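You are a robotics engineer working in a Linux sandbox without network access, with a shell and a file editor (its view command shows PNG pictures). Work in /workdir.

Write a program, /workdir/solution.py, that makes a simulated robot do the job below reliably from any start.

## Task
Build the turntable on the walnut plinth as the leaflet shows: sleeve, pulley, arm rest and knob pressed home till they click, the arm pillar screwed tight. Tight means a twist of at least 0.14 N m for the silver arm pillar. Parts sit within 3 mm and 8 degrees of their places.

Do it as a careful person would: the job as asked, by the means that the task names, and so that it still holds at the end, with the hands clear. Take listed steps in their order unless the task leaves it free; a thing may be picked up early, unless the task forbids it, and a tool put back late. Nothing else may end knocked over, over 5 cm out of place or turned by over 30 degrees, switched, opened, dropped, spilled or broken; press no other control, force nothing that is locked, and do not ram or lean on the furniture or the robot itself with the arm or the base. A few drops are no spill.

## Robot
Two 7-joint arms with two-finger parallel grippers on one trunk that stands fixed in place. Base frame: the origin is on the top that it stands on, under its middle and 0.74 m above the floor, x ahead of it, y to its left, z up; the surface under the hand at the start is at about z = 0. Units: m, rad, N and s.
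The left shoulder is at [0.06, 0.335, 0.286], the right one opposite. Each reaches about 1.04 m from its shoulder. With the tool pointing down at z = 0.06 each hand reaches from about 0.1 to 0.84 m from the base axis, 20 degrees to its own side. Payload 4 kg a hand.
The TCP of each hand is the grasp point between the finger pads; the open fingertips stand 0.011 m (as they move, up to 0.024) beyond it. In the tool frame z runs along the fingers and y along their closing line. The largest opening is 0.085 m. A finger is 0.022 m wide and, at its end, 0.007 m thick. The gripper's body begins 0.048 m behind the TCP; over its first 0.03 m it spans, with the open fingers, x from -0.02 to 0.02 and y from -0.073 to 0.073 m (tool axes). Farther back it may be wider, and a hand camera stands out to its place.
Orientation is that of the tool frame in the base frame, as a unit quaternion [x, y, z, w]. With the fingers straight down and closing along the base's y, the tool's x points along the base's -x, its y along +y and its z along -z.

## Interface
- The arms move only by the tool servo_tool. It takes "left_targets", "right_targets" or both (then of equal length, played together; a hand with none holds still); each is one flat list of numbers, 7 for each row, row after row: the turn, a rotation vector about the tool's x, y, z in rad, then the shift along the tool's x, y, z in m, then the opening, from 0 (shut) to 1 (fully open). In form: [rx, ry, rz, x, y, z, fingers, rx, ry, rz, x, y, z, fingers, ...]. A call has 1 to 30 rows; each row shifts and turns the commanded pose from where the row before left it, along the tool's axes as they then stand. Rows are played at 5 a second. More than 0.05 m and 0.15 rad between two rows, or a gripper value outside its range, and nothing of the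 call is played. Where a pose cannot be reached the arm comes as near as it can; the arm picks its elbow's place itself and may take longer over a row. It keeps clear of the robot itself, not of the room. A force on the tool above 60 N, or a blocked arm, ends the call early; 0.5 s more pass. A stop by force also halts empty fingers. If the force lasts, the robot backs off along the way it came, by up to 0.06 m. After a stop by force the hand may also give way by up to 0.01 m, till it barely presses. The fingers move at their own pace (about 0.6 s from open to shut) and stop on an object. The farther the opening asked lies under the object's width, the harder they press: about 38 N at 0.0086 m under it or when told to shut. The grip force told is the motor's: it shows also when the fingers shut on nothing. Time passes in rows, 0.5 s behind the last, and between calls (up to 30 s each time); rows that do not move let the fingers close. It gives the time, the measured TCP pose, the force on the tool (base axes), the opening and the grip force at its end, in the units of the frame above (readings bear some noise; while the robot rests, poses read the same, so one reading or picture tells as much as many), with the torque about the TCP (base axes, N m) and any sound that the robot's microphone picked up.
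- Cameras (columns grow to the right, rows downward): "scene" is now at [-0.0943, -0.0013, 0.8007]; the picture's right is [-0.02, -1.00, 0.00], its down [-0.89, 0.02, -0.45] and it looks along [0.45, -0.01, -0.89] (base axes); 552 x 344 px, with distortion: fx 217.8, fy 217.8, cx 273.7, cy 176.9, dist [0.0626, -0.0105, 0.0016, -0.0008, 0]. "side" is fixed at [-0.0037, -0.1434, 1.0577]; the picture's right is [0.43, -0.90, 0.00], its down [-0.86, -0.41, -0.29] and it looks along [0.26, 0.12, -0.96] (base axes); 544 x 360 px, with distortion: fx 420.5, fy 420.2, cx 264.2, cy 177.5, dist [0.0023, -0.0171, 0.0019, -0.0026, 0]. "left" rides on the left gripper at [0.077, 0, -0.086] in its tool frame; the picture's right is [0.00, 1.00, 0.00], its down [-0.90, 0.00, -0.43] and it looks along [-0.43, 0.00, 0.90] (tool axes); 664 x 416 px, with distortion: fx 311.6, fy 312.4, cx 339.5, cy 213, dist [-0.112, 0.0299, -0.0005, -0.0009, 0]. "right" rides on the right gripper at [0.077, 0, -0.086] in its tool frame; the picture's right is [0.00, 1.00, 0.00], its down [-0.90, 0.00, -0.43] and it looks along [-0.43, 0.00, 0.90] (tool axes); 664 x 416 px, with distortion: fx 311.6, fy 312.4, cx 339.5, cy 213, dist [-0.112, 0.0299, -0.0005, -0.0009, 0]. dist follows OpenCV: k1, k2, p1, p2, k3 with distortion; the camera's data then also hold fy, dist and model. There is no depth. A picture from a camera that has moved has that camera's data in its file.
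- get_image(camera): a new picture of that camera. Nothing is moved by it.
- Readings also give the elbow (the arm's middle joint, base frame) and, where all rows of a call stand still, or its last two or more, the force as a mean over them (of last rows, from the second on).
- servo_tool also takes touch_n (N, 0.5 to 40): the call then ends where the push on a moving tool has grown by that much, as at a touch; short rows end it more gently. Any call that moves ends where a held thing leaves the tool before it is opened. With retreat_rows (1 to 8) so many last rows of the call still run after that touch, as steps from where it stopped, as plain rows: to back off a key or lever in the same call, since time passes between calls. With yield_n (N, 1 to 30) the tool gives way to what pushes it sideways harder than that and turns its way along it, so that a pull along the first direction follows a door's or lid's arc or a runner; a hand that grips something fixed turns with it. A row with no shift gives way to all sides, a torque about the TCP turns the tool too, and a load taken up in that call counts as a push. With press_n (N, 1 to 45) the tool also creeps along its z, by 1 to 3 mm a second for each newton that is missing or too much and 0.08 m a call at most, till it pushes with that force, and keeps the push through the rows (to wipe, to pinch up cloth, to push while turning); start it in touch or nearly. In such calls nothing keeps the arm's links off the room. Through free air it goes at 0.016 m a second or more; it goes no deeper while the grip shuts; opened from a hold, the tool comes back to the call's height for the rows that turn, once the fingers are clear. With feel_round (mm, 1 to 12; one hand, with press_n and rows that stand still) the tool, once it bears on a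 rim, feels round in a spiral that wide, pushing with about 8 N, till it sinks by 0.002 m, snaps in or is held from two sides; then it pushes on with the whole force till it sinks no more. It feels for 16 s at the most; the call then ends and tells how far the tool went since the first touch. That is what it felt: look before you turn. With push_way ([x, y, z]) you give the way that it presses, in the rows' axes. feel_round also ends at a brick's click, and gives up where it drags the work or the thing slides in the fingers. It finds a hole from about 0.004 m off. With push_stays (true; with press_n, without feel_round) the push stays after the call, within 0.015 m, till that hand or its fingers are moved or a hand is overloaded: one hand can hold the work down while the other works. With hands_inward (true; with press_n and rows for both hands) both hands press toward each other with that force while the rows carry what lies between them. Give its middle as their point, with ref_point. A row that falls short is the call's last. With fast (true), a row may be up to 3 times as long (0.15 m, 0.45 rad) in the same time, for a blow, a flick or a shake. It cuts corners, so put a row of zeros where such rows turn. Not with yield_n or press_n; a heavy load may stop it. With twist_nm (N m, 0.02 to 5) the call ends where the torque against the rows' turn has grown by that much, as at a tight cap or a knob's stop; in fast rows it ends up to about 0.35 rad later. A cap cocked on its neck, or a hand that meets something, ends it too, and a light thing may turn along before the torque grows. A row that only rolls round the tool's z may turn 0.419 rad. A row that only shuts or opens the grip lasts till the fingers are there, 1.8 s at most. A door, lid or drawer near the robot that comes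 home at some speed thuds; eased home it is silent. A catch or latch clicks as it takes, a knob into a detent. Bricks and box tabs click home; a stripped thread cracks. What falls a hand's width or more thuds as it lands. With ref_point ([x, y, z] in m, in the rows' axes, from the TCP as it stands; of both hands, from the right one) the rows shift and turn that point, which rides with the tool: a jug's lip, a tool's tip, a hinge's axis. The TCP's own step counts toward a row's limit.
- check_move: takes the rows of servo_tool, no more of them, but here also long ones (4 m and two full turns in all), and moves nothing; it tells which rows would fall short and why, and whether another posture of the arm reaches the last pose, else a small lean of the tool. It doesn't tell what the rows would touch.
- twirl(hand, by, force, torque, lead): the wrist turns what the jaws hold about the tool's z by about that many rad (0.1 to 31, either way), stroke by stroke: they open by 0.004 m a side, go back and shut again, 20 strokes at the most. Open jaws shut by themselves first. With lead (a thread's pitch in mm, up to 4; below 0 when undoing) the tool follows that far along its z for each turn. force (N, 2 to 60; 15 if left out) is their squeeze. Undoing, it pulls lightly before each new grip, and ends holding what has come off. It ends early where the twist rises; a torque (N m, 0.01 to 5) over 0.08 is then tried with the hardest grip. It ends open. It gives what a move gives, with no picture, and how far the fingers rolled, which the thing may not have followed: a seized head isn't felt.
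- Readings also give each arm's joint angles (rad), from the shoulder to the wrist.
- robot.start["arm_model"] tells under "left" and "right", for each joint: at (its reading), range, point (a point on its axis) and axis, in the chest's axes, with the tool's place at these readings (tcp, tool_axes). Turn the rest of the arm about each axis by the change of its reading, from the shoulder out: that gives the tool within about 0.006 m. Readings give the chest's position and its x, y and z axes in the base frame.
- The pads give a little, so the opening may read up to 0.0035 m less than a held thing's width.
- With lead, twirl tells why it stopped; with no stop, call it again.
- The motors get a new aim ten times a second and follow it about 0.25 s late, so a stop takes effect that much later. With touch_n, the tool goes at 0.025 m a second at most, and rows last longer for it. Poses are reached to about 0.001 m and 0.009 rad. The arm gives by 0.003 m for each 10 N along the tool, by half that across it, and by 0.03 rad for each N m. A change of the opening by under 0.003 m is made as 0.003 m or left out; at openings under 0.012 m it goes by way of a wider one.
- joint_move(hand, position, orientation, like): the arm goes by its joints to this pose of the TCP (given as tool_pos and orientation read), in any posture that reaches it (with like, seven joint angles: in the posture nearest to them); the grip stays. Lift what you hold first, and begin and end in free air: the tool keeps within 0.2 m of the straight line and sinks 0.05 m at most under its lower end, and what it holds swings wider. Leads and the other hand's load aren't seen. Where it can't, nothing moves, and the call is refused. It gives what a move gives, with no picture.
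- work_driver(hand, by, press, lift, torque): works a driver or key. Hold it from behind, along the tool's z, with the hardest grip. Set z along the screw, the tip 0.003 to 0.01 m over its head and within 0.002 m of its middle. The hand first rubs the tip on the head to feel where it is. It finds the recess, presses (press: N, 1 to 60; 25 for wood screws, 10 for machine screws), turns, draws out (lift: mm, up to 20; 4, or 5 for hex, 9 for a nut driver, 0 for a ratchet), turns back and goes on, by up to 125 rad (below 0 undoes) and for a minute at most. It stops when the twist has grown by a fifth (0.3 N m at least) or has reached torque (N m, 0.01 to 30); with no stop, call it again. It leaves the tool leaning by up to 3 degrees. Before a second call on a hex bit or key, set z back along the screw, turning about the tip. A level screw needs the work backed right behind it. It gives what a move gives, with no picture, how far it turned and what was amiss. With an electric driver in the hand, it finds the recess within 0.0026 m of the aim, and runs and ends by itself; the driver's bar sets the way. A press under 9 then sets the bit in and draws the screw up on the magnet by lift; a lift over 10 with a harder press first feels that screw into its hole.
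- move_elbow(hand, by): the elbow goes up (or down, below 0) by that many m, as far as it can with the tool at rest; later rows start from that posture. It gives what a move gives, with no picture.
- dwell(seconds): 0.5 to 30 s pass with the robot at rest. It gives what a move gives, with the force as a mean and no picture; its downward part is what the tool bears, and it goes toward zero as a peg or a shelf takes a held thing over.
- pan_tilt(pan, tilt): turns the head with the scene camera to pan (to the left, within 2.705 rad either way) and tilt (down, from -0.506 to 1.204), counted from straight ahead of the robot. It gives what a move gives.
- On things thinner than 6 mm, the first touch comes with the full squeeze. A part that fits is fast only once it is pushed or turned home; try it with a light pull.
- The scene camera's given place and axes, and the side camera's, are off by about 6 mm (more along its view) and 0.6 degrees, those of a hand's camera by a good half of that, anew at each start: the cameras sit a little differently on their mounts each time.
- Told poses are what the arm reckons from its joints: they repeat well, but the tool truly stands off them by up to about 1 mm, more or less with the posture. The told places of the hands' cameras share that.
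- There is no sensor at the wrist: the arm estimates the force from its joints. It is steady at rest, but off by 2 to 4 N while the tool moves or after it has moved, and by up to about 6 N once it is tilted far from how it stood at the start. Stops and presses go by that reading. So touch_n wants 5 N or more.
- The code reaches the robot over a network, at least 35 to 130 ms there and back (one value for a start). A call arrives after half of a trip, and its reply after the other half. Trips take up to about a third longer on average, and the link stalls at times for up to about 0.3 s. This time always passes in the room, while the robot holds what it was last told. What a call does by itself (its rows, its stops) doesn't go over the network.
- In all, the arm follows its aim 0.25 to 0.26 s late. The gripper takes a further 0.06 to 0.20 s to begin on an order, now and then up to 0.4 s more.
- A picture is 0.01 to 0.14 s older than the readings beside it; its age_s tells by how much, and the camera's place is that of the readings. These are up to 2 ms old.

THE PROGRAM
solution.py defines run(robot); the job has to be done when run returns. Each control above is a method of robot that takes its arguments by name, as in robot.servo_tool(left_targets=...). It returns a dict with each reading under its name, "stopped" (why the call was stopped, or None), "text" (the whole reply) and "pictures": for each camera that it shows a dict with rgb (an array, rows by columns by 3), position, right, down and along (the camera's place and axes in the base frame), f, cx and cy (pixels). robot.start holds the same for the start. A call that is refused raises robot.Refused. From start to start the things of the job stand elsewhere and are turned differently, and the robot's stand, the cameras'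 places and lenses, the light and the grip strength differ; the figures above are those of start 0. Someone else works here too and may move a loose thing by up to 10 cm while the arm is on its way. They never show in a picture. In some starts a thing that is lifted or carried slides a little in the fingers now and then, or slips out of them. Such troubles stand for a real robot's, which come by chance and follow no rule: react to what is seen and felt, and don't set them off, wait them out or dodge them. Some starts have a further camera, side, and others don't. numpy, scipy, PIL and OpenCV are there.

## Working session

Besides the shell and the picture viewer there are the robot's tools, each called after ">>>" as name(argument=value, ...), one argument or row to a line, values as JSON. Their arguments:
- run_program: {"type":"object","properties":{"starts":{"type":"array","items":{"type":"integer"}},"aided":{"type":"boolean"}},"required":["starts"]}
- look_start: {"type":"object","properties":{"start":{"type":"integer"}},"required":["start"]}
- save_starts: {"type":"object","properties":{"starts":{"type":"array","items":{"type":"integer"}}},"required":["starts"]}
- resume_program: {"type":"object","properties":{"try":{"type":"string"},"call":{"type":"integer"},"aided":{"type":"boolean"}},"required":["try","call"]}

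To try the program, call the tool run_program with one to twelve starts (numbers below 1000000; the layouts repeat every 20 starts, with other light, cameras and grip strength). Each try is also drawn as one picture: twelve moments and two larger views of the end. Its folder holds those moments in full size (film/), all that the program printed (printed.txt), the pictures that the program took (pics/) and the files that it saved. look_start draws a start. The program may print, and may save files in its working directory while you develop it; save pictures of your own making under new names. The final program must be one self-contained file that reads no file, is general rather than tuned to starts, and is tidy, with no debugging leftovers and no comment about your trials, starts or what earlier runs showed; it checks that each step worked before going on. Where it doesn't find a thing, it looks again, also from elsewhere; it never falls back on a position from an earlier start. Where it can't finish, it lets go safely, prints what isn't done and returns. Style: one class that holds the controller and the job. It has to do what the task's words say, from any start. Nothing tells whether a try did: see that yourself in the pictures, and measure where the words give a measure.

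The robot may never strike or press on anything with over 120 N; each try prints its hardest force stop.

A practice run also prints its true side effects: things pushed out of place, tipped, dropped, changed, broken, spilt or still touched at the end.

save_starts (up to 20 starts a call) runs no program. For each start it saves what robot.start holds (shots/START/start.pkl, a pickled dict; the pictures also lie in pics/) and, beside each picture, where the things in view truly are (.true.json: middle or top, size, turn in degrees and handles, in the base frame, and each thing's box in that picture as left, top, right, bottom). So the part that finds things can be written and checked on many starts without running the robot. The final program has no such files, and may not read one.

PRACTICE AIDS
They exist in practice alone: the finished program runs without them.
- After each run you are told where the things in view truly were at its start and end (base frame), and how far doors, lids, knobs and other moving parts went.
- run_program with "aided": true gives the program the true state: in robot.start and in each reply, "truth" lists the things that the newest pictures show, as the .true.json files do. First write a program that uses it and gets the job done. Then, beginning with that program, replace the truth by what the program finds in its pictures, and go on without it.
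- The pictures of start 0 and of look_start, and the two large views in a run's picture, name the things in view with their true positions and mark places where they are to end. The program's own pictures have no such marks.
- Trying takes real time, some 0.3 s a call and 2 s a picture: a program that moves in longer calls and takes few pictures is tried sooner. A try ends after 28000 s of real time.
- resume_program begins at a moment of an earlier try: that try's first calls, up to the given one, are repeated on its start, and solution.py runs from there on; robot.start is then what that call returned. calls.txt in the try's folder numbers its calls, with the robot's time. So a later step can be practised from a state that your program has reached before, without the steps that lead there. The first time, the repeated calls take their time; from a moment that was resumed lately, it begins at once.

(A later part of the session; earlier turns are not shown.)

```bash
cd /workdir && cat src/c_move.py
```

```text
class TurntableBuilder:
    """Drives both arms and does the job."""

    def __init__(self, robot):
        self.robot = robot
        self.state = dict(robot.start)
        self.arms = {hand: self.arm_facts(robot.start["arm_model"][hand]) for hand in HANDS}
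        self.aim = {hand: self.pose(hand) for hand in HANDS}
        self.jaws = {hand: OPEN for hand in HANDS}
        self.load = {hand: None for hand in HANDS}
        self.lens = {hand: self.lens_of(robot.start["pictures"][hand]) for hand in HANDS}
        self.mount = {hand: CAMERA_MOUNT for hand in HANDS}
        self.calibrated, self.parked, self.given_up, self.doubted = set(), set(), set(), set()
        self.plinth = self.board = self.leaflet = None
        self.shirt = self.clutter = []
        self.where, self.last_seen = {}, {}
        self.fitted = []
        self.sounds, self.tight, self.surveys = "", False, 0

    # ------------------------------------------------------------ readings and plain moves

    def call(self, control, **arguments):
        reply = getattr(self.robot, control)(**arguments)
        self.state.update(reply)
        self.sounds += " ".join(line for line in reply["text"].splitlines() if line.startswith("heard"))
        return reply

    def pose(self, hand):
        return frame(Rotation.from_quat(self.state[hand + "_orientation"]).as_matrix(),
                     self.state[hand + "_tool_pos"])

    def joints(self, hand):
        return np.array(self.state[hand + "_joint angles"])

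    def opening(self, hand):
        return float(self.state[hand + "_grip_width"])

    def rows(self, hand, poses, step=np.inf, spin=np.inf):
        """The servo's rows that lead from the present aim through the poses."""
        rows, last = [], self.aim[hand]
        for pose in poses:
            length, angle = apart(last, pose)
            count = int(max(1, np.ceil(length / step), np.ceil(angle / spin)))
            stops = [between(last, pose, k / count) for k in range(count + 1)]
            for one, two in zip(stops, stops[1:]):
                move = inverse(one) @ two
                rows.append([*turn_vector(move[:3, :3]), *move[:3, 3], self.jaws[hand] / OPEN])
            last = pose
        return np.array(rows)

    def glide(self, hand, poses, step=0.045, spin=0.14, **options):
        """Move through the poses; tells why the move was cut short, if it was."""
        rows = self.rows(hand, poses, step, spin)
        for chunk in np.array_split(rows, int(np.ceil(len(rows) / 30))):
            reply = self.call("servo_tool", **{hand + "_targets": chunk.ravel().tolist()}, **options)
            if reply["stopped"]:
                self.aim[hand] = self.pose(hand)
                if "left the tool" in reply["stopped"] and self.load[hand]:
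                    raise Setback(f"the {self.load[hand].name} slipped out of the fingers")
                return reply["stopped"]
        self.aim[hand] = poses[-1] if self.arrived(hand, poses[-1]) and "press_n" not in options else self.pose(hand)
        return None

    def go(self, hand, poses, **options):
        """Move through free air, and make sure of having arrived."""
        stopped = self.glide(hand, poses, **options)
        if stopped or not self.arrived(hand, poses[-1]):
            raise Setback(f"the {hand} hand did not get there ({stopped or 'out of reach'})")

    def arrived(self, hand, pose):
        length, angle = apart(self.pose(hand), pose)
        return length < 0.006 and angle < 0.05

    def steady(self, hand, pose):
        """Go to a pose near by, and take out what the servo leaves of the way."""
        self.go(hand, [pose])
        for _ in range(2):
            here = self.pose(hand)
            miss = np.r_[pose[:3, 3] - here[:3, 3], turn_vector(pose[:3, :3] @ here[:3, :3].T)]
            if np.linalg.norm(miss * (1, 1, 0.5, 0.04, 0.04, 0.04)) > 0.0005:
                self.go(hand, [nudged(self.aim[hand], 0.8 * miss)])

    def shift(self, hand, by, **options):
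        """Move the aim by so much, whether or not the tool follows; tells why the move was cut short."""
        return self.glide(hand, [shifted(self.aim[hand], by)], **options)

    def lower(self, hand, by, force):
        """Move straight down that far, or till the push has grown by the force; tells whether it touched."""
        if self.shift(hand, -by * EZ, step=0.003, touch_n=force):
            return True
        borne = self.pose(hand)[2, 3] - self.aim[hand][2, 3]
        if borne > 0.0015:
            self.shift(hand, borne * EZ)
        return borne > 0.0015

    def set_jaws(self, hand, opening):
        self.jaws[hand] = float(np.clip(opening, 0, OPEN))
        self.glide(hand, [self.aim[hand]] * 2)

    # ------------------------------------------------------------ kinematics

    def arm_facts(self, told):
        arm = SimpleNamespace(at=np.array(told["at"]), limit=np.array(told["range"]),
                              point=np.array(told["point"]) + self.state["chest position"], axis=unit(told["axis"]),
                              tool=frame(Rotation.from_matrix(np.array(told["tool_axes"]).T).as_matrix(),
                                         np.array(told["tcp"]) + self.state["chest position"]))
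        points, axes, tool = (a[0] for a in self.forward(arm, np.zeros((1, 7))))
        arm.sign = np.sign(axes[:, 1] + axes[:, 2])
        arm.shoulder = np.r_[points[0, :2], points[1, 2]]
        arm.upper, arm.fore = points[3, 2] - points[1, 2], points[5, 2] - points[3, 2]
        arm.offset, arm.hand = points[6, 1] - points[0, 1], tool[2, 3] - points[5, 2]
        arm.upright = tool[:3, :3]
        return arm

    @staticmethod
    def forward(arm, postures):
        """The joints' places and axes and the tool's pose for an array of postures."""
        moved = np.tile(np.eye(4), (len(postures), 1, 1))
        points, axes = [], []
        for j in range(7):
            points.append(moved[:, :3, :3] @ arm.point[j] + moved[:, :3, 3])
            axes.append(moved[:, :3, :3] @ arm.axis[j])
            step = np.tile(np.eye(4), (len(postures), 1, 1))
            step[:, :3, :3] = Rotation.from_rotvec((postures[:, j, None] - arm.at[j]) * arm.axis[j]).as_matrix()
            step[:, :3, 3] = arm.point[j] - step[:, :3, :3] @ arm.point[j]
            moved = moved @ step
        return np.stack(points, 1), np.stack(axes, 1), moved @ arm.tool

    def postures(self, hand, poses):
        """Elbow-up joint angles for the poses, and how far they keep from the joints' ends."""
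        arm = self.arms[hand]
        wrist = poses[:, :3, 3] - arm.hand * poses[:, :3, 2] - arm.shoulder
        radius = np.sqrt(np.maximum(wrist[:, 0] ** 2 + wrist[:, 1] ** 2 - arm.offset ** 2, 1e-6))
        azimuth = np.arctan2(wrist[:, 1], wrist[:, 0]) - np.arctan2(arm.offset, radius)
        span = radius ** 2 + wrist[:, 2] ** 2
        elbow = np.arccos(np.clip((span - arm.upper ** 2 - arm.fore ** 2) / (2 * arm.upper * arm.fore), -1, 1))
        shoulder = (np.arctan2(radius, wrist[:, 2])
                    - np.arctan2(arm.fore * np.sin(elbow), arm.upper + arm.fore * np.cos(elbow)))
        forearm = Rotation.from_euler("ZY", np.c_[azimuth, shoulder + elbow]).as_matrix()
        rest = forearm.transpose(0, 2, 1) @ poses[:, :3, :3] @ arm.upright.T
        angles = arm.sign * np.c_[azimuth, shoulder, 0 * azimuth, elbow, np.arctan2(rest[:, 1, 2], rest[:, 0, 2]),
                                  np.arccos(np.clip(rest[:, 2, 2], -1, 1)), np.arctan2(rest[:, 2, 1], -rest[:, 2, 0])]
        room = np.minimum(angles - arm.limit[:, 0], arm.limit[:, 1] - angles)
        # Keep off the stretched elbow, the straight wrist and the wrist's turn, which wanders with the elbow.
        room = np.c_[room[:, :4], room[:, 4] - 0.8, room[:, 5], 0.4 * room[:, 6], elbow - 0.3, abs(angles[:, 5]) - 0.1]
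        return angles, room.min(1)

    def arm_spheres(self, hand, postures):
        """Spheres along the upper arm and the forearm, with their radii."""
        points = self.forward(self.arms[hand], postures)[0]
        links = [(1, 3, k) for k in (0.25, 0.5, 0.75, 1)] + [(3, 5, k) for k in (0.2, 0.4, 0.6, 0.8)]
        return (np.stack([points[:, a] + k * (points[:, b] - points[:, a]) for a, b, k in links], 1),
                np.array([0.055, 0.05, 0.055, 0.07, 0.055, 0.05, 0.05, 0.055]))

    def column(self, hand):
        x, y = self.arms[hand].shoulder[:2] / MM
        return [cylinder(98, 0, 220, x, y), cylinder(130, 220, 340, x, y)]

    def arm_solids(self, hand):
        """The arm as it now stands, for the other arm to keep clear of."""
        points = self.forward(self.arms[hand], self.joints(hand)[None])[0][0] / MM
        tool = self.pose(hand)
        return ([rod(120, points[1], points[3]), rod(115, points[3], points[5]),
                 rod(130, points[3] - 60 * EZ, points[3] + 60 * EZ)]
                + placed([cylinder(100, -360, -130), block((-55, 100), (-76, 76), (-175, 25))], tool))

    @staticmethod
    def other(hand):
        return HANDS[hand == HANDS[0]]

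    # ------------------------------------------------------------ keeping clear

    def obstacles(self, without=()):
        """The solids on and round the table, less the named parts."""
        solids = [block((-2000, 2000), (-2000, 2000), (-100, 0))] + self.clutter
        solids += placed(PLINTH.solids + [block((-100, 100), (-140, 140), (0, 25))], self.plinth)
        solids += placed(BOARD.solids + SURROUNDINGS, self.board)
        solids += placed(LEAFLET.solids + LEAFLET_STAND, self.leaflet)
        for name, pose in self.where.items():
            if name not in without:
                solids += placed(PARTS[name].solids, pose)
        return solids

    def room_for(self, hand, poses, spheres, solids, other_arm=True):
        """For each pose: the gap of the hand's spheres to the robot or of the arm to anything, and the joints' room."""
        angles, room = self.postures(hand, poses)
        links, radii = self.arm_spheres(hand, angles)
        robot = MAST + self.column(self.other(hand)) + (self.arm_solids(self.other(hand)) if other_arm else [])
        gap = np.minimum(clearance(robot + self.column(hand), carry_all(poses, spheres[:, :3]), spheres[:, 3], 0.04).min(1),
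                         clearance(robot + solids, links, radii, 0.04).min(1))
        return gap, room

    def moving_spheres(self, hand):
        spheres = hand_spheres(self.opening(hand) if self.load[hand] else self.jaws[hand])
        if self.load[hand]:
            held = body_spheres(PARTS[self.load[hand].name])
            spheres = np.vstack([spheres, np.c_[carry(self.load[hand].pose, held[:, :3]), held[:, 3]]])
        return spheres

    def sweep(self, hand, start, end, lead=0):
        """Poses along the even turn of all joints from one pose to the other; the shoulder's turn may lead or lag."""
        arm = self.arms[hand]
        ends = self.postures(hand, np.array([start, end]))[0]
        if apart(start, self.aim[hand])[1] < 0.1:
            ends[0, 6] += 2 * np.pi * np.round((self.joints(hand)[6] - ends[0, 6]) / (2 * np.pi))

        def along(shares):
            ahead = np.outer(lead * shares * (1 - shares), (1, -1, -1, -1, -1, -1, 0))
            return self.forward(arm, ends[0] + (shares[:, None] + ahead) * (ends[1] - ends[0]))[2]

        fine = along(np.linspace(0, 1, 60))
        effort = np.cumsum([0] + [max(length / 0.04, angle / 0.13) for length, angle in map(apart, fine, fine[1:])])
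        count = int(np.ceil(effort[-1] + 1e-6))
        shares = np.r_[0, np.interp(np.linspace(0, effort[-1], count + 1)[1:-1], effort, np.linspace(0, 1, 60)), 1]
        poses = along(shares)
        first, last = inverse(poses[0]) @ start, inverse(poses[-1]) @ end
        return [pose @ between(first, last, share) for pose, share in zip(poses, shares)]

    def drawn_in(self, hand, pose, farthest, share=1.0):
        """The pose brought toward the arm's base, till its wrist is no farther from the shoulder than that."""
        wrist = pose[:3, 3] - self.arms[hand].hand * pose[:3, 2] - self.arms[hand].shoulder
        allowed = np.sqrt(max(farthest ** 2 - wrist[2] ** 2, 0.27 ** 2))
        return shifted(pose, -share * unit(wrist * (1, 1, 0)) * max(0, np.hypot(*wrist[:2]) - allowed))

    def ways(self, hand, start, goal):
        """Ways from one pose to another: up, across and down, the plainest first; the last keep near the arm's base."""
        level = [(h, h, 0, 0) for h in (0, 0.09, 0.125, 0.16, 0.2, 0.26, 0.33) if h > 0.1 or apart(start, goal)[0] < 0.1]
        sloping = [(*ends, 0, 0) for h in (0.2, 0.3) for ends in ((0.1, h), (h, 0.1), (0, h), (h, 0))]
        curved = [(h, h, *curve) for h in (0.16, 0.22, 0.33) for curve in ((1, 0), (-1, 0), (0, 1))]
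        for *heights, lead, draw_in in level + sloping + curved:
            path = self.sweep(hand, *(self.drawn_in(hand, shifted(pose, EZ * (height - pose[2, 3])), 0.72)
                                      if height > pose[2, 3] else pose for pose, height in zip((start, goal), heights)), lead)
            yield [self.drawn_in(hand, pose, 0, draw_in * min(1, 3 * min(k, len(path) - 1 - k) / len(path)))
                   for k, pose in enumerate(path)]

    def route(self, hand, start, goal):
        """The first way to the goal that is well clear of everything, else the clearest one that will do, or None."""
        spheres, solids = self.moving_spheres(hand), self.obstacles()
        best, least = None, -0.011
        for path in self.ways(hand, start, goal):
            poses = np.array([start, goal] + path + [between(start, path[0], 0.5), between(goal, path[-1], 0.5)])
            gap = self.room_for(hand, poses, spheres, solids)[0]
            gaps = clearance(solids, carry_all(poses, spheres[:, :3]), spheres[:, 3]).min(1)
            spare = min(2 * (gaps[2:-2].min() - min(0.02, gaps[:2].max() - 0.002)),
                        4 * (gaps[-2:].min() - min(0.005, gaps[:2].min()) + 0.002),
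                        gap[2:].min() - min(0.02, gap[:2].min() - 0.002))
            if spare > least:
                best, least = path, spare
            if spare > 0:
                break
        return best and [pose for pose in best if min(sum(apart(pose, start)), sum(apart(pose, goal))) > 1e-4] + [goal]

    def folded(self, hand, outward):
        """A pose near the arm's own base, turned that far to its own side."""
        azimuth = outward * (1 if hand == "left" else -1)
        return frame(tool_turn(azimuth + np.pi), self.arms[hand].shoulder * (1, 1, 0) + 0.27 * heading(azimuth) + 0.22 * EZ)

    def way_to(self, hand, goal):
        """A clear way from here to the goal, if need be by way of a folded pose, or None."""
        path = self.route(hand, self.aim[hand], goal)
        for stop in (self.folded(hand, outward) for outward in (0, -0.6, 0.6)):
            first = not path and self.route(hand, self.aim[hand], stop)
            second = first and self.route(hand, stop, goal)
            if second:
                path = first + second
        return path

    def shortfall(self, hand, poses):
        """What the robot has against this way, or None; a slight miss at its very start does not count."""
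        kept = sorted(set(np.linspace(0, len(poses) - 1, min(len(poses), 24)).astype(int)) | {max(0, len(poses) - 2)})
        try:
            reply = self.robot.check_move(**{hand + "_targets": self.rows(hand, [poses[k] for k in kept]).ravel().tolist()})
        except self.robot.Refused:
            return None
        slight = re.search(r"fall short: row [12](, [23])? \(row \d: joint \d at its end .*short by 0\.00", reply["text"])
        return reply["text"] if "would fall short" in reply["text"] and not (slight and len(kept) > 5) else None

    def wound(self, hand):
        """Whether the servo has rolled the upper arm over, which leaves the shoulder little way to turn."""
        return abs(self.joints(hand)[0]) > 2.3 or abs(self.joints(hand)[2]) > 1.55

    def unwind(self, hand):
        """Turn the shoulder back if the servo has let it wander; tells whether it did."""
        here = self.aim[hand]
        high = shifted(here, EZ * max(0, 0.24 - here[2, 3]))
        poses = np.array([here, high, self.drawn_in(hand, high, 0.62)])
        angles, room = self.postures(hand, poses)
        last = 1 if room[1] > min(0.1, room[2]) else 2
        if np.abs(self.joints(hand) - angles[0])[:3].max() < 0.5 or room[last] < 0:
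            return False
        goal = poses[last]
        self.glide(hand, list(poses[1:last + 1]))
        try:
            self.call("joint_move", hand=hand, position=goal[:3, 3].tolist(), like=angles[last].tolist(),
                      orientation=Rotation.from_matrix(goal[:3, :3]).as_quat().tolist())
        except self.robot.Refused:
            return False
        self.aim[hand] = goal if self.arrived(hand, goal) else self.pose(hand)
        return True

    def travel(self, hand, goal, onward=()):
        """Go to the goal if it, and the poses after it, can be reached; tells whether the hand went."""
        self.aim[hand] = self.pose(hand)
        if self.wound(hand):
            self.unwind(hand)
        for turns_left in (2, 1, 0):
            path = self.way_to(hand, goal)
            if path is None:
                break
            if self.shortfall(hand, path + list(onward)):
                if self.unwind(hand):
                    continue
                break
            self.parked.discard(hand)
            stopped = self.glide(hand, path)
            if stopped:
                raise Setback(f"the {hand} hand was held up ({stopped})")
            # The arm unwinds only with an empty hand, so that has to be done before it takes anything.
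            if self.arrived(hand, goal) and not (turns_left and len(onward) and self.wound(hand) and not self.load[hand]):
                return True
            self.unwind(hand)
        return False

    def park(self, hand):
        """Fold the arm away to its own side, as far as there is room."""
        if hand in self.parked:
            return
        poses, spheres = np.array([self.folded(hand, outward) for outward in np.linspace(0.2, 1.7, 11)]), self.moving_spheres(hand)
        gaps = clearance(self.obstacles(), carry_all(poses, spheres[:, :3]), spheres[:, 3]).min(1)
        for goal in poses[:max(1, np.argmax(np.r_[gaps, 0] < 0.02))][::-3]:
            if self.travel(hand, goal):
                self.parked.add(hand)
                return
```

```bash
cd /workdir && cat src/d_see.py
```

```text
    # ------------------------------------------------------------ looking

    @staticmethod
    def lens_of(picture):
        return SimpleNamespace(fx=picture["f"], fy=picture.get("fy", picture["f"]), cx=picture["cx"], cy=picture["cy"],
                               dist=np.array(picture.get("dist", np.zeros(5))), size=picture["rgb"].shape[1::-1])

    def look(self, hand):
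        picture = self.call("get_image", camera=hand)["pictures"][hand]
        image = cv2.GaussianBlur(picture["rgb"].astype(np.float32), (0, 0), 0.7)
        field = edge_field(image)
        return SimpleNamespace(hand=hand, tool=self.pose(hand), opening=self.opening(hand), lens=self.lens[hand],
                               image=image, field=field, materials=materials(image, field))

    def camera(self, view):
        return view.tool @ self.mount[view.hand]

    def seen_edges(self, view, camera, thing, pose, screens=()):
        """The edges of a thing that show in a view, in the thing's frame."""
        eye = carry(inverse(pose), camera[:3, 3])
        edges = outline(thing, eye)
        local = carry(inverse(camera) @ pose, edges[:, :3])
        edges = edges[(local[:, 2] > 0.04) & in_picture(view.lens, project(view.lens, local))]
        edges = edges[~hidden(thing.solids, edges[:, :3], eye)]
        screens = placed(finger_solids(view.opening), view.tool) + list(screens)
        return edges[~hidden(screens, carry(pose, edges[:, :3]), camera[:3, 3])]

    def fit_edges(self, arrange, count, reaches, screens=()):
        """Fit `count` unknowns, each in units of its uncertainty, to the edges in the pictures.

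        arrange(x) lists (view, camera pose, thing, thing's pose); the result is x and the share of edges found."""
        x, found = np.zeros(count), 0.0
        for reach in reaches:
            probes = [arrange(x + 0.01 * step) for step in np.eye(count)]
            slopes, offsets, contrasts = [], [], []
            for k, (view, camera, thing, pose) in enumerate(arrange(x)):
                edges = self.seen_edges(view, camera, thing, pose, screens)
                if len(edges) < 5:
                    continue
                pixels, normals = edge_pixels(view.lens, inverse(camera) @ pose, edges)
                moved = [project(view.lens, carry(inverse(p[k][1]) @ p[k][3], edges[:, :3])) for p in probes]
                slopes.append(((np.array(moved) - pixels) * normals).sum(-1).T / 0.01)
                offset, contrast = find_edges(view.image, pixels, normals, reach)
                offsets.append(offset)
                contrasts.append(contrast)
            if not slopes:
                return x, 0.0
            slope, offset, contrast = np.vstack(slopes), np.concatenate(offsets), np.concatenate(contrasts)
            step = np.zeros(count)
            for tolerance in (1.0, 0.4, 0.25, 0.25, 0.25):
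                miss = offset - slope @ step
                weight = contrast ** 2 / (contrast ** 2 + 64) / (1 + (miss / (tolerance * reach)) ** 2)
                step = np.linalg.solve(slope.T @ (slope * weight[:, None]) + np.eye(count),
                                       slope.T @ (weight * offset) - x)
            x = x + step
            found = float(np.mean((np.abs(offset - slope @ step) < 0.8) & (contrast > 4)))
        return x, found

    def refine(self, thing, pose, views, spread, reaches, screens=()):
        """Fit a thing's pose; spread gives the uncertainty of its six freedoms (or a matrix of them)."""
        spread = np.diag(spread) if np.ndim(spread) == 1 else spread
        spread = spread[:, np.abs(spread).sum(0) > 0]
        x, found = self.fit_edges(lambda x: [(v, self.camera(v), thing, nudged(pose, spread @ x)) for v in views],
                                  spread.shape[1], reaches, screens)
        return nudged(pose, spread @ x), found

    def vantages(self, hand, target, distances, leans=(-0.3, 0, 0.25), pitches=(-0.25, 0)):
        """Clear poses from which the hand's camera has the target in sight, with the effort to get there."""
        poses = []
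        for azimuth, lean, far, pitch in product(np.arange(24) * np.pi / 12, leans, distances, pitches):
            camera = frame(tool_turn(azimuth, lean)) @ self.mount[hand]
            eye = target - far * camera[:3, :3] @ (0, np.sin(pitch), np.cos(pitch))
            poses.append(frame(tool_turn(azimuth, lean), eye - camera[:3, 3]))
        poses, effort = self.reachable(hand, np.array(poses))
        screens = self.tall_things(hand)
        around = target + 0.02 * np.array([EX, -EX, EY, -EY]) + 0.012 * EZ
        around = around[distance(screens, around) > 0.003]
        around = around[~hidden(screens, around, target + 0.004 * EZ)] if distance(screens, target) > 0 else around
        clear = np.array([not hidden(screens, around, (pose @ self.mount[hand])[:3, 3]).any() for pose in poses], bool)
        return poses[clear], effort[clear]

    def tall_things(self, hand):
        return (MAST + self.column(hand) + self.column(self.other(hand)) + self.arm_solids(self.other(hand))
                + placed(LEAFLET.solids, self.leaflet) + self.clutter)

    def reachable(self, hand, poses):
        spheres, solids = self.moving_spheres(hand), self.obstacles()
        gap, room = self.room_for(hand, poses, spheres, solids)
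        poses = poses[(gap > 0.025) & (room > 0.1)]
        if len(poses):
            poses = poses[clearance(solids, carry_all(poses, spheres[:, :3]), spheres[:, 3]).min(1) > 0.02]
        return poses, self.effort(hand, poses)

    def effort(self, hand, poses):
        """The largest turn of a joint on the way to each pose."""
        if not len(poses):
            return np.zeros(0)
        angles = self.postures(hand, np.concatenate([self.aim[hand][None], poses]))[0]
        angles[0, 6] = self.joints(hand)[6]
        return np.abs((angles[1:] - angles[0]) * (1.5, 1.5, 1, 1.5, 1, 1, 1)).max(1)

    def look_from(self, hand, poses, costs):
        """A picture from the cheapest of the poses that the arm gets to, or None."""
        for k in np.argsort(costs)[:6]:
            if self.travel(hand, poses[k]):
                return self.look(hand)
        return None

    # ------------------------------------------------------------ the plinth and the cameras

    def glimpse_plinth(self, picture):
        """The plinth's rough pose and how well it stands out: the red-brown oblong in a picture from afar."""
        cell = 0.004
        grid = np.stack(np.meshgrid(np.arange(-0.1, 0.9, cell), np.arange(-0.9, 0.9, cell), PLINTH_TOP * MM,
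                                    indexing="ij"), -1)[:, :, 0]
        camera = frame(np.c_[picture["right"], picture["down"], picture["along"]], picture["position"])
        lens = self.lens_of(picture)
        pixels = project(lens, carry(inverse(camera), grid))
        rgb = sample(picture["rgb"].astype(np.float32), pixels) + 8
        red = np.log(rgb[..., 0] / rgb[..., 1])
        red = np.clip(red - np.median(red), 0.1, 0.5) * in_picture(lens, pixels, 0)
        along, across = np.abs(np.mgrid[-50:51, -50:51] * cell)
        best = (-np.inf, None)
        for yaw in np.radians(np.arange(-40, 41, 2)):
            spin = cv2.getRotationMatrix2D((50, 50), np.degrees(yaw), 1)
            inside, border = (cv2.warpAffine(((along < 0.105 + m) & (across < 0.145 + m)).astype(np.float32), spin,
                                             (101, 101)) for m in (0, 0.02))
            border -= inside
            score = cv2.filter2D(red.astype(np.float32), -1, inside / inside.sum() - border / border.sum())
            at = np.unravel_index(score.argmax(), score.shape)
            if score[at] > best[0]:
                best = (score[at], frame(turn(yaw * EZ), grid[at] * (1, 1, 0)))
        return best

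    def overview(self):
        """A picture from the head; once the plinth is known, the arms are taken out of its way first."""
        if self.plinth is not None:
            for hand in HANDS:
                self.park(hand)
        return self.call("get_image", camera="scene")["pictures"]["scene"]

    def find_plinth(self):
        score, pose = self.glimpse_plinth(self.overview())
        for pan in (0, -0.6, 0.6):
            if score > 0.12:
                break
            self.call("pan_tilt", pan=pan, tilt=1.0)
            score, pose = self.glimpse_plinth(self.overview())
        if score <= 0.12:
            raise Setback("the plinth is not to be seen")
        self.plinth = self.board = pose
        self.leaflet = pose @ frame(None, (0.14, 0, 0))

    def adjust(self, hand, views, thing, reaches):
        """Fit the camera's mount, and for the first camera the plinth's pose; tells the share of edges found."""
        views = [v for v in views if len(self.seen_edges(v, self.camera(v), thing, self.plinth)) > 60]
        first = not self.calibrated - {hand}
        mount, plinth = self.mount[hand], self.plinth
        spread = np.r_[[0.003] * 3, [0.007] * 3, np.array([0.01, 0.01, 0, 0, 0, 0.03]) * (1 if first else 0.05),
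                       [0.0003] * 3 * len(views)]

        def arrange(x):
            step = x * spread
            return [(view, shifted(view.tool, slack) @ mount @ nudged(np.eye(4), step[:6]), thing,
                     nudged(plinth, step[6:12])) for view, slack in zip(views, step[12:].reshape(-1, 3))]

        x, found = self.fit_edges(arrange, len(spread), reaches)
        self.mount[hand] = mount @ nudged(np.eye(4), (x * spread)[:6])
        if first:
            self.plinth = self.board = nudged(plinth, (x * spread)[6:12])
        return found

    def calibrate(self, hand):
        """Find how the hand's camera sits on its mount, from views of the plinth from several sides."""
        toward = unit((self.arms[hand].shoulder - self.plinth[:3, 3]) * (1, 1, 0))
        views = []
        for far, lean, aside in ((0.3, -0.2, 0), (0.22, 0, 0.06), (0.3, 0, 0), (0.22, -0.3, -0.06)):
            target = carry(self.plinth, (-0.01, aside, PLINTH_TOP * MM)) + 0.04 * toward
            poses, effort = self.vantages(hand, target, (far, far + 0.05), (lean, lean - 0.15, lean + 0.15), (-0.15,))
            likeness = sum(np.exp(3 * (poses[:, :3, 0] @ v.tool[:3, 0] - 1)) for v in views)
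            view = self.look_from(hand, poses, 0.15 * effort + likeness)
            views += [view] if view else []
        if not self.calibrated:
            self.place_plinth(views)
        self.adjust(hand, views, DECK, (12, 12, 12, 8, 8, 8, 5, 4))
        if len(views) < 2 or self.adjust(hand, views, PLINTH, (3, 2, 2, 2)) < 0.45:
            self.mount[hand] = CAMERA_MOUNT
            raise Setback(f"the {hand} camera does not make out the plinth")
        self.calibrated.add(hand)
        return views

    def best_outline(self, views, shade, poses, inside, outside):
        """The pose at which the pictures' shade falls off most from the inside points to the outside ones."""
        score = np.zeros(len(poses))
        for view in views:
            within, without = (project(view.lens, carry_all(inverse(self.camera(view)) @ poses, points))
                               for points in (inside, outside))
            image = shade(view.image + 10)
            contrast = np.clip(sample(image, within) - sample(image, without), -0.3, 0.3)
            score += (contrast * in_picture(view.lens, within)).sum(1)
        return poses[score.argmax()]

    def place_plinth(self, views):
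        """Place the plinth by its red-brown top."""
        corners = np.array([(1, 1), (1, -1), (-1, -1), (-1, 1), (1, 1)])
        inside, outside = (np.vstack([stroke((*a, PLINTH_TOP), (*b, PLINTH_TOP), 2 * size.max() / 12)[:, :3]
                                      for a, b in zip(corners * size, corners[1:] * size)])
                           for size in (np.array([99, 139]), np.array([111, 151])))
        shifts = np.arange(-0.033, 0.034, 0.003)
        poses = np.array([self.plinth @ frame(turn(yaw * EZ), (x, y, 0))
                          for x, y, yaw in product(shifts, shifts, np.radians(np.arange(-6, 6.1, 1)))])
        self.plinth = self.best_outline(views, lambda rgb: np.log(rgb[..., 0] / rgb[..., 1]), poses, inside, outside)

    def place_leaflet(self, views):
        """Place the leaflet by its white border."""
        rim = np.vstack([stroke((-2, -210, 4), (-2, 210, 4), 14)] + [stroke((-2, y, 5), (-2, y, 200), 14) for y in (-210, 210)])
        inward = 0.003 * np.where(rim[:, 2:3] > 0.005, -np.sign(rim[:, 1:2]) * EY, EZ)
        inside, outside = ((rim[:, :3] + side * inward) @ turn(LEAFLET_LEAN * EY).T for side in (1, -1))
        poses = np.array([self.board @ frame(turn(yaw * EZ), (x, y, 0)) for x, y, yaw in product(
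            np.arange(0.125, 0.215, 0.003), np.arange(-0.06, 0.061, 0.003), np.radians(np.arange(-8, 8.1, 0.8)))])
        self.leaflet = self.best_outline(views, lambda rgb: np.log(rgb.min(-1)), poses, inside, outside)

    def place_shirt(self, views):
        """Place the shirt by its yellow outline."""
        hem = np.vstack([stroke((*a, 8), (*b, 8), 15)[:, :3] for a, b in zip(SHIRT_HEM, SHIRT_HEM[1:] + SHIRT_HEM)])
        poses = np.array([self.board @ frame(None, (x, y, 0))
                          for x, y in product(np.arange(-0.1, 0.18, 0.005), np.arange(-0.65, -0.45, 0.005))])
        self.shirt = placed(SHIRT, self.best_outline(views, lambda rgb: 0.5 * np.log(rgb[..., 1] / rgb[..., 2]), poses,
                                                     hem * (0.9, 0.9, 2), hem * (1.1, 1.1, 0)))
        self.clutter = self.shirt

    def dent_shirt(self, by):
        """Reckon with the shirt giving way by so much more to fingers that reach for a part beside it."""
        self.clutter = [SimpleNamespace(round=s.round, pose=shifted(s.pose, -by * EZ), half=np.maximum(s.half - (by, by, 0), MM))
                        for s in self.clutter]

    # ------------------------------------------------------------ looking over the table

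    def patch(self, xs, ys, spacing=0.03):
        """Points on the table, by their extents about the board."""
        return carry(self.board, [(x, y, 0.01) for x in np.arange(xs[0], xs[1] + 1e-6, spacing)
                                  for y in np.arange(ys[0], ys[1] + 1e-6, spacing)])

    def in_sight(self, hand, tool, points):
        """Which of the points a picture from this pose shows well."""
        camera, lens = tool @ self.mount[hand], self.lens[hand]
        local = carry(inverse(camera), points)
        ray = camera[:3, 3] - points
        good = (in_picture(lens, project(lens, local), 25) & (local[:, 2] > 0)
                & (np.linalg.norm(ray, axis=1) < 0.45) & (unit(ray)[:, 2] > 0.68))
        screens = self.tall_things(hand) + placed(DECK.solids, self.plinth) + placed(finger_solids(OPEN), tool)
        good[good] = ~hidden(screens, points[good], camera[:3, 3], 0.004)
        return good

    def survey(self, hand, points, views=(), most=9):
        """Pictures that, with those at hand, show each of the points twice."""
        self.set_jaws(hand, OPEN)
        self.surveys += 1
        spots = {tuple(np.round(p[:2] / 0.09) * 0.09) for p in points}
        poses = np.array([frame(tool_turn(azimuth, lean), (x, y, height)) for (x, y), azimuth, (lean, height) in
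                          product(spots, np.arange(8) * np.pi / 4 + 0.3 * self.surveys, ((-0.3, 0.21), (0, 0.24)))])
        poses, _ = self.reachable(hand, poses)
        if not len(poses):
            return []
        shows = np.array([self.in_sight(hand, pose, points) for pose in poses])
        wanted = np.full(len(points), 2.0) - sum(self.in_sight(v.hand, v.tool, points) for v in views)
        chosen = []
        while len(chosen) < most:
            gain = shows @ np.maximum(wanted, 0) ** 2
            for pose in chosen:
                gain[np.linalg.norm((poses @ self.mount[hand] - pose @ self.mount[hand])[:, :3, 3], axis=1) < 0.08] = 0
            if gain.max() < 6:
                break
            chosen.append(poses[gain.argmax()])
            wanted = wanted - shows[gain.argmax()]
        taken = []
        while chosen:
            pose = chosen.pop(int(self.effort(hand, np.array(chosen)).argmin()))
            if self.travel(hand, pose):
                taken.append(self.look(hand))
        return taken
```

```bash
cd /workdir && cat src/e_find.py
```

```text
    # ------------------------------------------------------------ telling how a small part lies

    def ground(self, points):
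        """The height of the table, the board or the plinth under each point."""
        x, y = np.abs(carry(inverse(self.board), points) - BOARD.solids[0].pose[:3, 3]).T[:2]
        u, v = np.abs(carry(inverse(self.plinth), points)).T[:2]
        board, deck = BOARD.solids[0].half - MM, DECK.solids[0].half - MM
        return np.select([(u < deck[0]) & (v < deck[1]), (x < board[0]) & (y < board[1])], [PLINTH_TOP, BOARD_TOP]).T * MM

    def window(self, view, material, centre, cell, half):
        """A view's edges and material round a point, square on to the line of sight, in cells of that size."""
        camera = self.camera(view)
        far = np.linalg.norm(centre - camera[:3, 3])
        sight = swing(EZ, (centre - camera[:3, 3]) / far)
        fine = int(np.clip(np.ceil(cell * view.lens.fx / far), 1, 5))
        size = (2 * half + 1) * fine
        grid = (np.mgrid[:size, :size][::-1].transpose(1, 2, 0) - (size - 1) / 2) * cell / fine
        pixels = project(view.lens, carry(inverse(camera), centre + grid @ sight[:, :2].T))
        field = edge_field(sample(view.image, pixels))
        # Shading and shadows make broad slopes: only what stands out from its surroundings is an edge.
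        layers = np.dstack([1.8 * (field - cv2.GaussianBlur(field, (0, 0), 3)), looks_like(view, material, pixels) - 0.45])
        layers = cv2.GaussianBlur((layers * in_picture(view.lens, pixels)[..., None]).astype(np.float32), (0, 0), 0.6 * fine)
        return cv2.resize(layers, (2 * half + 1,) * 2, interpolation=cv2.INTER_AREA), sight, far

    def guesses(self, name, centre, views, radius, axes, cell, count):
        """The likeliest poses of a small part, with one of these axes and its middle within that radius of a point."""
        part = PARTS[name]
        slack, half = int(np.ceil(radius / cell)), int(1.25 * part.radius / cell) + 1
        shifts = np.mgrid[-slack:slack + 1, -slack:slack + 1, -slack:slack + 1].reshape(3, -1).T
        shifts = shifts[np.linalg.norm(shifts, axis=1) <= slack + 0.5]
        score = np.zeros((len(axes), len(shifts)), np.float32)
        for view in views:
            layers, sight, far = self.window(view, part.material, centre, cell, half + slack)
            windows = np.ascontiguousarray(sliding_window_view(layers, (2 * slack + 1,) * 2, (0, 1)))
            columns, rows = (np.clip(np.round(shifts @ sight[:, :2]).astype(int), -slack, slack) + slack).T
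            for k, axis in enumerate(axes @ sight):
                edges, area = aspect(name, 3 * round(np.degrees(np.arccos(np.clip(-axis[2], -1, 1))) / 3))
                rotation = facing(axis, -EZ)
                points, along = np.vstack([edges[:, :3], area]) @ rotation.T, edges[:, 3:] @ rotation[:2].T
                u, v = np.clip(np.round(points[:, :2] * far / (far + points[:, 2:]) / cell).astype(int) + half, 0, 2 * half).T
                length = np.hypot(*along.T)
                weights = np.zeros((len(points), 3), np.float32)
                weights[:len(edges), :2] = -doubled(along) / (length[:, None] + 1e-6) / np.sqrt(length.sum())
                weights[len(edges):, 2] = 0.2 / np.sqrt(len(area))
                score[k] += np.tensordot(weights, windows[v, u], 2)[rows, columns] / len(views)
        depth = np.min([(z * MM - part.middle[2]) * axes[:, 2] - diameter * MM / 2 * np.hypot(*axes.T[:2])
                        for diameter, *ends in part.sections for z in ends], 0)
        ground = self.ground(centre + part.radius * np.array([0 * EZ, EX, -EX, EY, -EY]))
        bottom = centre[2] + shifts[:, 2] * cell + depth[:, None]
        score -= 2 * ramp(ground.min() - bottom, cell, 3 * cell) + 0.5 * ramp(bottom - ground.max(), 2 * cell, 4 * cell)
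        poses = []
        while len(poses) < count:
            k, at = np.unravel_index(score.argmax(), score.shape)
            rotation = swing(EZ, axes[k])
            poses.append(frame(rotation, centre + shifts[at] * cell - rotation @ part.middle))
            score[np.ix_(axes @ axes[k] > np.cos(4.5 * cell / part.radius),
                         np.linalg.norm(shifts - shifts[at], axis=1) < 3.2)] = -np.inf
        return poses

    def edge_match(self, thing, pose, views, screens=()):
        """How well the pictures bear out each visible edge point of a thing, from 0 to 1."""
        matches = [np.zeros(0)]
        for view in views:
            camera = self.camera(view)
            edges = self.seen_edges(view, camera, thing, pose, screens)
            if len(edges):
                pixels, normals = edge_pixels(view.lens, inverse(camera) @ pose, edges)
                offset, contrast = find_edges(view.image, pixels, normals, 2)
                agreement = (sample(view.field, pixels) * doubled(normals)).sum(-1)
                matches.append(np.maximum(agreement, 0) * np.exp(-(offset / 0.9) ** 2) * (contrast > 0))
        return np.concatenate(matches)

    def likeness(self, name, pose, views, screens=()):
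        """How much the pictures look like the part in this pose: about 1 for a clear match, 0 for none."""
        part, matches = PARTS[name], self.edge_match(PARTS[name], pose, views, screens)
        if name not in SMALL_PARTS:
            return float((matches.mean() - 0.15) / 0.4) if len(matches) >= 40 else 0.0
        middle, shares, shown = carry(pose, part.middle), [np.zeros(0)], 0
        for view in views:
            camera = self.camera(view)
            toward = unit(camera[:3, 3] - middle)
            area = aspect(name, 3 * round(np.degrees(angle_between(toward, pose[:3, 2])) / 3))[1]
            area = middle + area @ facing(pose[:3, 2], toward).T
            pixels = project(view.lens, carry(inverse(camera), area))
            seen = in_picture(view.lens, pixels) & ~hidden(screens, area + 0.5 * part.radius * toward, camera[:3, 3])
            shares.append(looks_like(view, part.material, pixels[seen]))
            shown = max(shown, seen.mean())
        shares = np.concatenate(shares)
        if len(matches) < 20 or len(shares) < 20:
            return 0.0
        return float((matches.mean() - 0.15) / 0.4 * (0.3 + 0.7 * ramp(shares.mean(), 0.1, 0.7)) * ramp(shown, 0.1, 0.35))

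    def supported(self, name, pose):
        """Whether a small part could rest in this pose, with its middle over what it touches."""
        points, middle = carry(pose, skin(name)), carry(pose, PARTS[name].middle)
        near = [s for s in self.obstacles([name]) if distance([s], middle) < PARTS[name].radius + 0.003]
        touching = points[(distance(near, points) < 0.0015) | (distance(self.clutter, points) < 0.015)]
        reach = (touching - middle) @ np.array([heading(k * np.pi / 6) for k in range(12)]).T
        return len(touching) > 0 and reach.max(0).min() > -0.003

    def credit(self, name, pose, views, screens=()):
        """A small part's likeness, less what speaks against a pose that floats, or is sunk in the ground or another part."""
        if self.on_seat(name, pose):
            return self.likeness(name, pose, views, screens)
        points = carry(pose, PARTS[name].edges[:, :3])
        sunk = (self.ground(points) - points[:, 2]).max()
        others = [solid for other, at in self.where.items() if other not in (name, STEPS[name].on)
                  for solid in placed(PARTS[other].solids, at)]
        inside = -distance(others, carry(pose, np.vstack([skin(name), skin(name) * EZ]))).min()
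        return (self.likeness(name, pose, views, screens) * (1 if self.supported(name, pose) else 0.75)
                - 0.6 * ramp(sunk, 0.002, 0.009) - 0.2 * ramp(-sunk, 0.003, 0.009) - 0.6 * ramp(inside, 0.0035, 0.006))

    def freedoms(self, name, pose, shift, tip):
        """A part's freedoms, as steps of its pose: shifts, tips about its middle and, if it tells, its spin."""
        part = PARTS[name]
        turns = pose[:3, :3] * (tip, tip, 2 * tip * part.keyed)
        return np.block([[shift * np.eye(3), np.cross(pose[:3, :3] @ part.middle, turns.T).T], [np.zeros((3, 3)), turns]])

    def fit_pose(self, name, pose, views, screens, spread):
        """Fit a small part's pose from a rough one, and its spin about its axis if that tells."""
        part = PARTS[name]
        pose = self.refine(part, pose, views, spread, (4, 3, 2, 2), screens)[0]
        if part.keyed:
            pose = max((pose @ frame(turn(k * np.pi / 10 * EZ)) for k in range(10)),
                       key=lambda p: (self.edge_match(part, p, views, screens) - 0.2).sum())
            pose = self.refine(part, pose, views, spread, (3, 2, 2), screens)[0]
        return pose

    def settle(self, name, pose, views, screens=()):
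        """A small part's pose, fitted freely, and its credit."""
        pose = self.fit_pose(name, pose, views, screens, self.freedoms(name, pose, 0.002, 0.1))
        return pose, self.credit(name, pose, views, screens)

    def lay_flat(self, name, pose, views, screens=()):
        """The nearest pose in which a small part rests on a flat top, fitted, and its credit, which counts for more."""
        part = PARTS[name]
        tilt = angle_between(pose[:3, 2], EZ)
        tilts = np.r_[part.tilts, np.pi - part.tilts] if part.reversible else part.tilts
        resting = tilts[np.abs(tilts - tilt).argmin()]
        rotation = turn((resting - tilt) * unit(np.cross(EZ, pose[:3, 2]) + 1e-9 * EX)) @ pose[:3, :3]
        flat = frame(rotation, carry(pose, part.middle) - rotation @ part.middle)
        points = carry(flat, skin(name))
        gap = (self.ground(points) - points[:, 2]).max()
        if abs(resting - tilt) > 0.35 or abs(gap) > 0.007:
            return pose, -1.0
        spread = np.diag([0.002, 0.002, 0, 0, 0, 0.1 * (0 < resting < np.pi)])
        spread[:3, 5] = np.cross(rotation @ part.middle, spread[3:, 5])
        spread[3:, 2] = 0.2 * part.keyed * flat[:3, 2]
        flat = self.fit_pose(name, shifted(flat, gap * EZ), views, screens, spread)
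        # A part that is all but flat on the ground has nothing else to rest on.
        least = self.credit(name, pose, views, screens) + 0.01 if abs(resting - tilt) < 0.08 and abs(gap) < 0.0022 else -1
        return flat, max(1.2 * self.credit(name, flat, views, screens), least)

    def bore_shows(self, name, pose, views, screens):
        """How much darker the middle of a part's foot is than that of its top, as far as the views show these."""
        diameter, low, high = PARTS[name].sections[0]
        signs = []
        for view, (z, side) in product(views, ((low, -1), (high, 1))):
            inner, outer = (carry(pose, ring(d, z, count=12)[:, :3]) for d in (2.5, 0.6 * diameter))
            slant = side * pose[:3, 2] @ unit(self.camera(view)[:3, 3] - inner[0])
            (inner, _), (outer, seen) = (self.shows(view, points, screens) for points in (inner, outer))
            if slant > 0.4 and seen.all():
                inner, outer = (np.median(sample(view.image, pixels).sum(-1)) + 10 for pixels in (inner, outer))
                signs.append(-side * slant * np.clip(1 - inner / outer - 0.13, -0.13, 0.2))
        return sum(signs)

    def recognise(self, name, centre, views, radius, screens=()):
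        """The best pose of a small part near a point, and its likeness."""
        part = PARTS[name]
        axes = directions(220)
        poses = self.guesses(name, centre, views, radius, axes[axes[:, 2] > (-0.05 if part.reversible else -2)],
                             part.radius / 13, 4)
        if part.radius > 0.025:
            axes = directions(2400)
            axes = axes[np.abs(axes @ np.array([pose[:3, 2] for pose in poses[:2]]).T).max(1) > 0.955]
            poses += self.guesses(name, carry(poses[0], part.middle), views, 0.01, axes, 0.0012, 8)
        fits = sorted((self.settle(name, pose, views, screens) for pose in poses), key=lambda fit: -fit[1])[:2]
        if not part.reversible:
            flip = frame(turn(np.pi * EX), 2 * part.middle)
            fits += [self.settle(name, pose @ flip, views, screens) for pose, _ in fits]
        pose, credit = max(fits + [self.lay_flat(name, pose, views, screens) for pose, _ in fits], key=lambda fit: fit[1])
        return self.right_way_up(name, pose, views, screens), credit

    def right_way_up(self, name, pose, views, screens):
        """The knob's ends differ only in the bore: turn its pose over if that shows at its top."""
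        if name == "knob" and self.bore_shows(name, pose, views, screens) < 0:
            return pose @ frame(turn(np.pi * EX), 2 * PARTS[name].middle)
        return pose

    def fork_pose(self, pose, views, screens):
        """The upright arm rest's pose, with the turn of its fork fitted."""
        fitted = self.fit_pose("rest", pose, views, screens, np.diag([0.002, 0.002, 0.0002, 0, 0, 0.15]))
        return fitted @ frame(turn(np.pi * (fitted[:3, 0] @ pose[:3, 0] < 0) * EZ))

    def best_of(self, thing, poses, views, screens):
        """Of many poses near one another, the one whose edges the pictures show best."""
        score, middle = np.zeros(len(poses)), poses[len(poses) // 2]
        for view in views:
            to_camera = inverse(self.camera(view))
            edges = self.seen_edges(view, self.camera(view), thing, middle, screens)[::2]
            if len(edges):
                pixels = project(view.lens, carry_all(to_camera @ poses, edges[:, :3]))
                normals = edge_pixels(view.lens, to_camera @ middle, edges)[1]
                score += (sample(cv2.GaussianBlur(view.field, (0, 0), 1), pixels) * doubled(normals)).sum((1, 2))
        return poses[score.argmax()]

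    def recognise_large(self, name, spot, views, screens):
        """The best pose of the platter or the tonearm near a spot, and its likeness."""
        part, shifts, fits = PARTS[name], np.linspace(-0.015, 0.015, 13), []
        middle = np.r_[spot.point[:2], self.ground(spot.point) + part.middle[2]]
        for turned in (spot.turn, turn(np.pi * EZ) @ spot.turn)[:1 + (name == "tonearm")]:
            turns = [turn(yaw * EZ) @ turned for yaw in (np.linspace(-0.12, 0.12, 7) if name == "tonearm" else [0])]
            poses = np.array([frame(rotation, middle + (x, y, z) - rotation @ part.middle)
                              for rotation, z, x, y in product(turns, np.linspace(0, 0.012, 3), shifts, shifts)])
            pose = self.best_of(part, poses, views, screens)
            if name == "platter":
                pose = max((pose @ frame(turn(spin * EZ)) for spin in np.arange(0, 2 * np.pi / 3, 0.05)),
                           key=lambda p: (self.edge_match(part, p, views, screens) - 0.2).sum())
            pose = self.refine(part, pose, views, self.freedoms(name, pose, 0.002, 0.02), (4, 3, 2, 2), screens)[0]
            fits.append((pose, self.likeness(name, pose, views, screens)))
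        return max(fits, key=lambda fit: fit[1])

    # ------------------------------------------------------------ finding the parts

    def screens(self, without=()):
        """What may hide a part."""
        solids = MAST + self.column("left") + self.column("right") + placed(PLINTH.solids, self.plinth)
        solids += placed(LEAFLET.solids, self.leaflet) + placed(BOARD.solids[1:4], self.board)
        for name, pose in self.where.items():
            if name not in without:
                solids += placed(PARTS[name].solids if name != "platter" else [cylinder(180, 0, 9)], pose)
        return solids

    def shows(self, view, points, screens, border=6):
        """The pixels of the points in a view, and whether it shows them."""
        camera = self.camera(view)
        local = carry(inverse(camera), points)
        pixels = project(view.lens, local)
        seen = in_picture(view.lens, pixels, border) & (local[:, 2] > 0.05) & (np.linalg.norm(local, axis=1) < 0.55)
        seen[seen] = ~hidden(placed(finger_solids(view.opening), view.tool) + screens, points[seen], camera[:3, 3], 0.001)
        return pixels, seen

    def best_views(self, views, point, screens, most=4):
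        """The few views that show a point from nearest by and from the most different sides."""
        around = point + 0.012 * np.array([EX, -EX, EY, -EY]) + 0.008 * EZ
        views = [view for view in views if self.shows(view, around, screens)[1].sum() >= 3]
        rays, chosen = np.array([self.camera(view)[:3, 3] - point for view in views]), []
        while len(chosen) < min(most, len(views)):
            cost = np.linalg.norm(rays, axis=1) + 0.1 * sum(np.exp(12 * (unit(rays) @ unit(rays[k]) - 1)) for k in chosen)
            cost[chosen] = np.inf
            chosen.append(int(cost.argmin()))
        return [views[k] for k in chosen]

    def feet(self):
        """A grid of points on the table and what stands on it."""
        xs, ys = np.arange(-0.40, 0.37, GRID), np.arange(-0.67, 0.67, GRID)
        feet = carry(self.board, np.stack(np.meshgrid(xs, ys, 0, indexing="ij"), -1).reshape(-1, 3))
        return np.c_[feet[:, :2], self.ground(feet)].reshape(len(xs), len(ys), 3)

    def chart(self, views):
        """A grid at a few heights over the table, and how much each node looks like each material in the views."""
        feet, heights = self.feet(), np.array([0.006, 0.014, 0.024, 0.036] + [0.046] * ("platter" in self.fitted))
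        shape, feet = (len(heights), *feet.shape[:2]), feet.reshape(-1, 3)
        nodes = feet + np.multiply.outer(heights, EZ)[:, None]
        names, screens = sorted({part.material for part in PARTS.values()} | {"glint"}), self.screens(self.where) + self.clutter
        count, total, squares = np.zeros(len(feet)), *np.zeros((2, len(names), len(heights), len(feet)), np.float32)
        for view in views:
            seen = self.shows(view, feet + 0.012 * EZ, screens)[1]
            pixels = project(view.lens, carry(inverse(self.camera(view)), nodes[:, seen]))
            values = np.array([looks_like(view, name, pixels) for name in names])
            count[seen] += 1
            total[..., seen] += values
            squares[..., seen] += values ** 2
        mean = total / np.maximum(count, 1)
        sure = (mean - 0.6 * np.sqrt(np.maximum(squares / np.maximum(count, 1) - mean ** 2, 0))) * (count >= 2)
        return nodes.reshape(*shape, 3), dict(zip(names, np.maximum(sure, 0).astype(np.float32).reshape(-1, *shape)))

    def spots(self, name, nodes, chart, count):
        """The places where the chart shows a part's material in the shape of its footprint: point, turn and strength."""
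        part, filters = PARTS[name], footprints(name)
        levels = chart["glint" if name == "pillar" else part.material]
        score = np.array([[cv2.filter2D(level, -1, kernel) for _, kernel in filters] for level in levels])
        score = score.reshape(-1, *levels.shape[1:])
        rows, columns = np.nonzero(score.max(0) > 0.08)
        level, way = np.divmod(score.argmax(0)[rows, columns], len(filters))
        points, strength = nodes[level, rows, columns], score.max(0)[rows, columns]
        if name in SMALL_PARTS:
            gap = distance(self.screens([name]) + placed(LEAFLET_STAND[1:], self.leaflet), points)
            strength *= 0.6 * ramp(gap, 0.001, 0.005) + 0.4 * ramp(gap, 0.008, 0.025)
            strength *= 0.4 + 0.6 * ramp(distance(self.clutter, points), 0.01, 0.025)
        spots = []
        while len(spots) < count and strength.max(initial=0) > 0.08:
            k = strength.argmax()
            spots.append(SimpleNamespace(point=points[k], turn=filters[way[k]][0], strength=strength[k]))
            strength[np.linalg.norm((points - points[k])[:, :2], axis=1) < min(0.6 * part.radius + 0.006, 0.03)] = 0
        return spots

    def try_spot(self, name, spot, views):
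        """A part's best pose at a spot, and the credit that the views give it."""
        part, screens = PARTS[name], self.screens([name])
        if name in SMALL_PARTS:
            views = self.best_views(views, spot.point, screens + self.clutter[2:], 3)
            if len(views) > 1:
                return self.recognise(name, spot.point, views, 0.006 + 0.25 * part.radius, screens)
            return frame(spot.turn, spot.point - spot.turn @ part.middle), 0.0
        points = spot.point + (part.edges[::5, :3] - part.middle) @ spot.turn.T
        views = sorted(views, key=lambda view: -self.shows(view, points, screens)[1].sum()
                       / np.linalg.norm(self.camera(view)[:3, 3] - spot.point))
        return self.recognise_large(name, spot, views[:4], screens)
```

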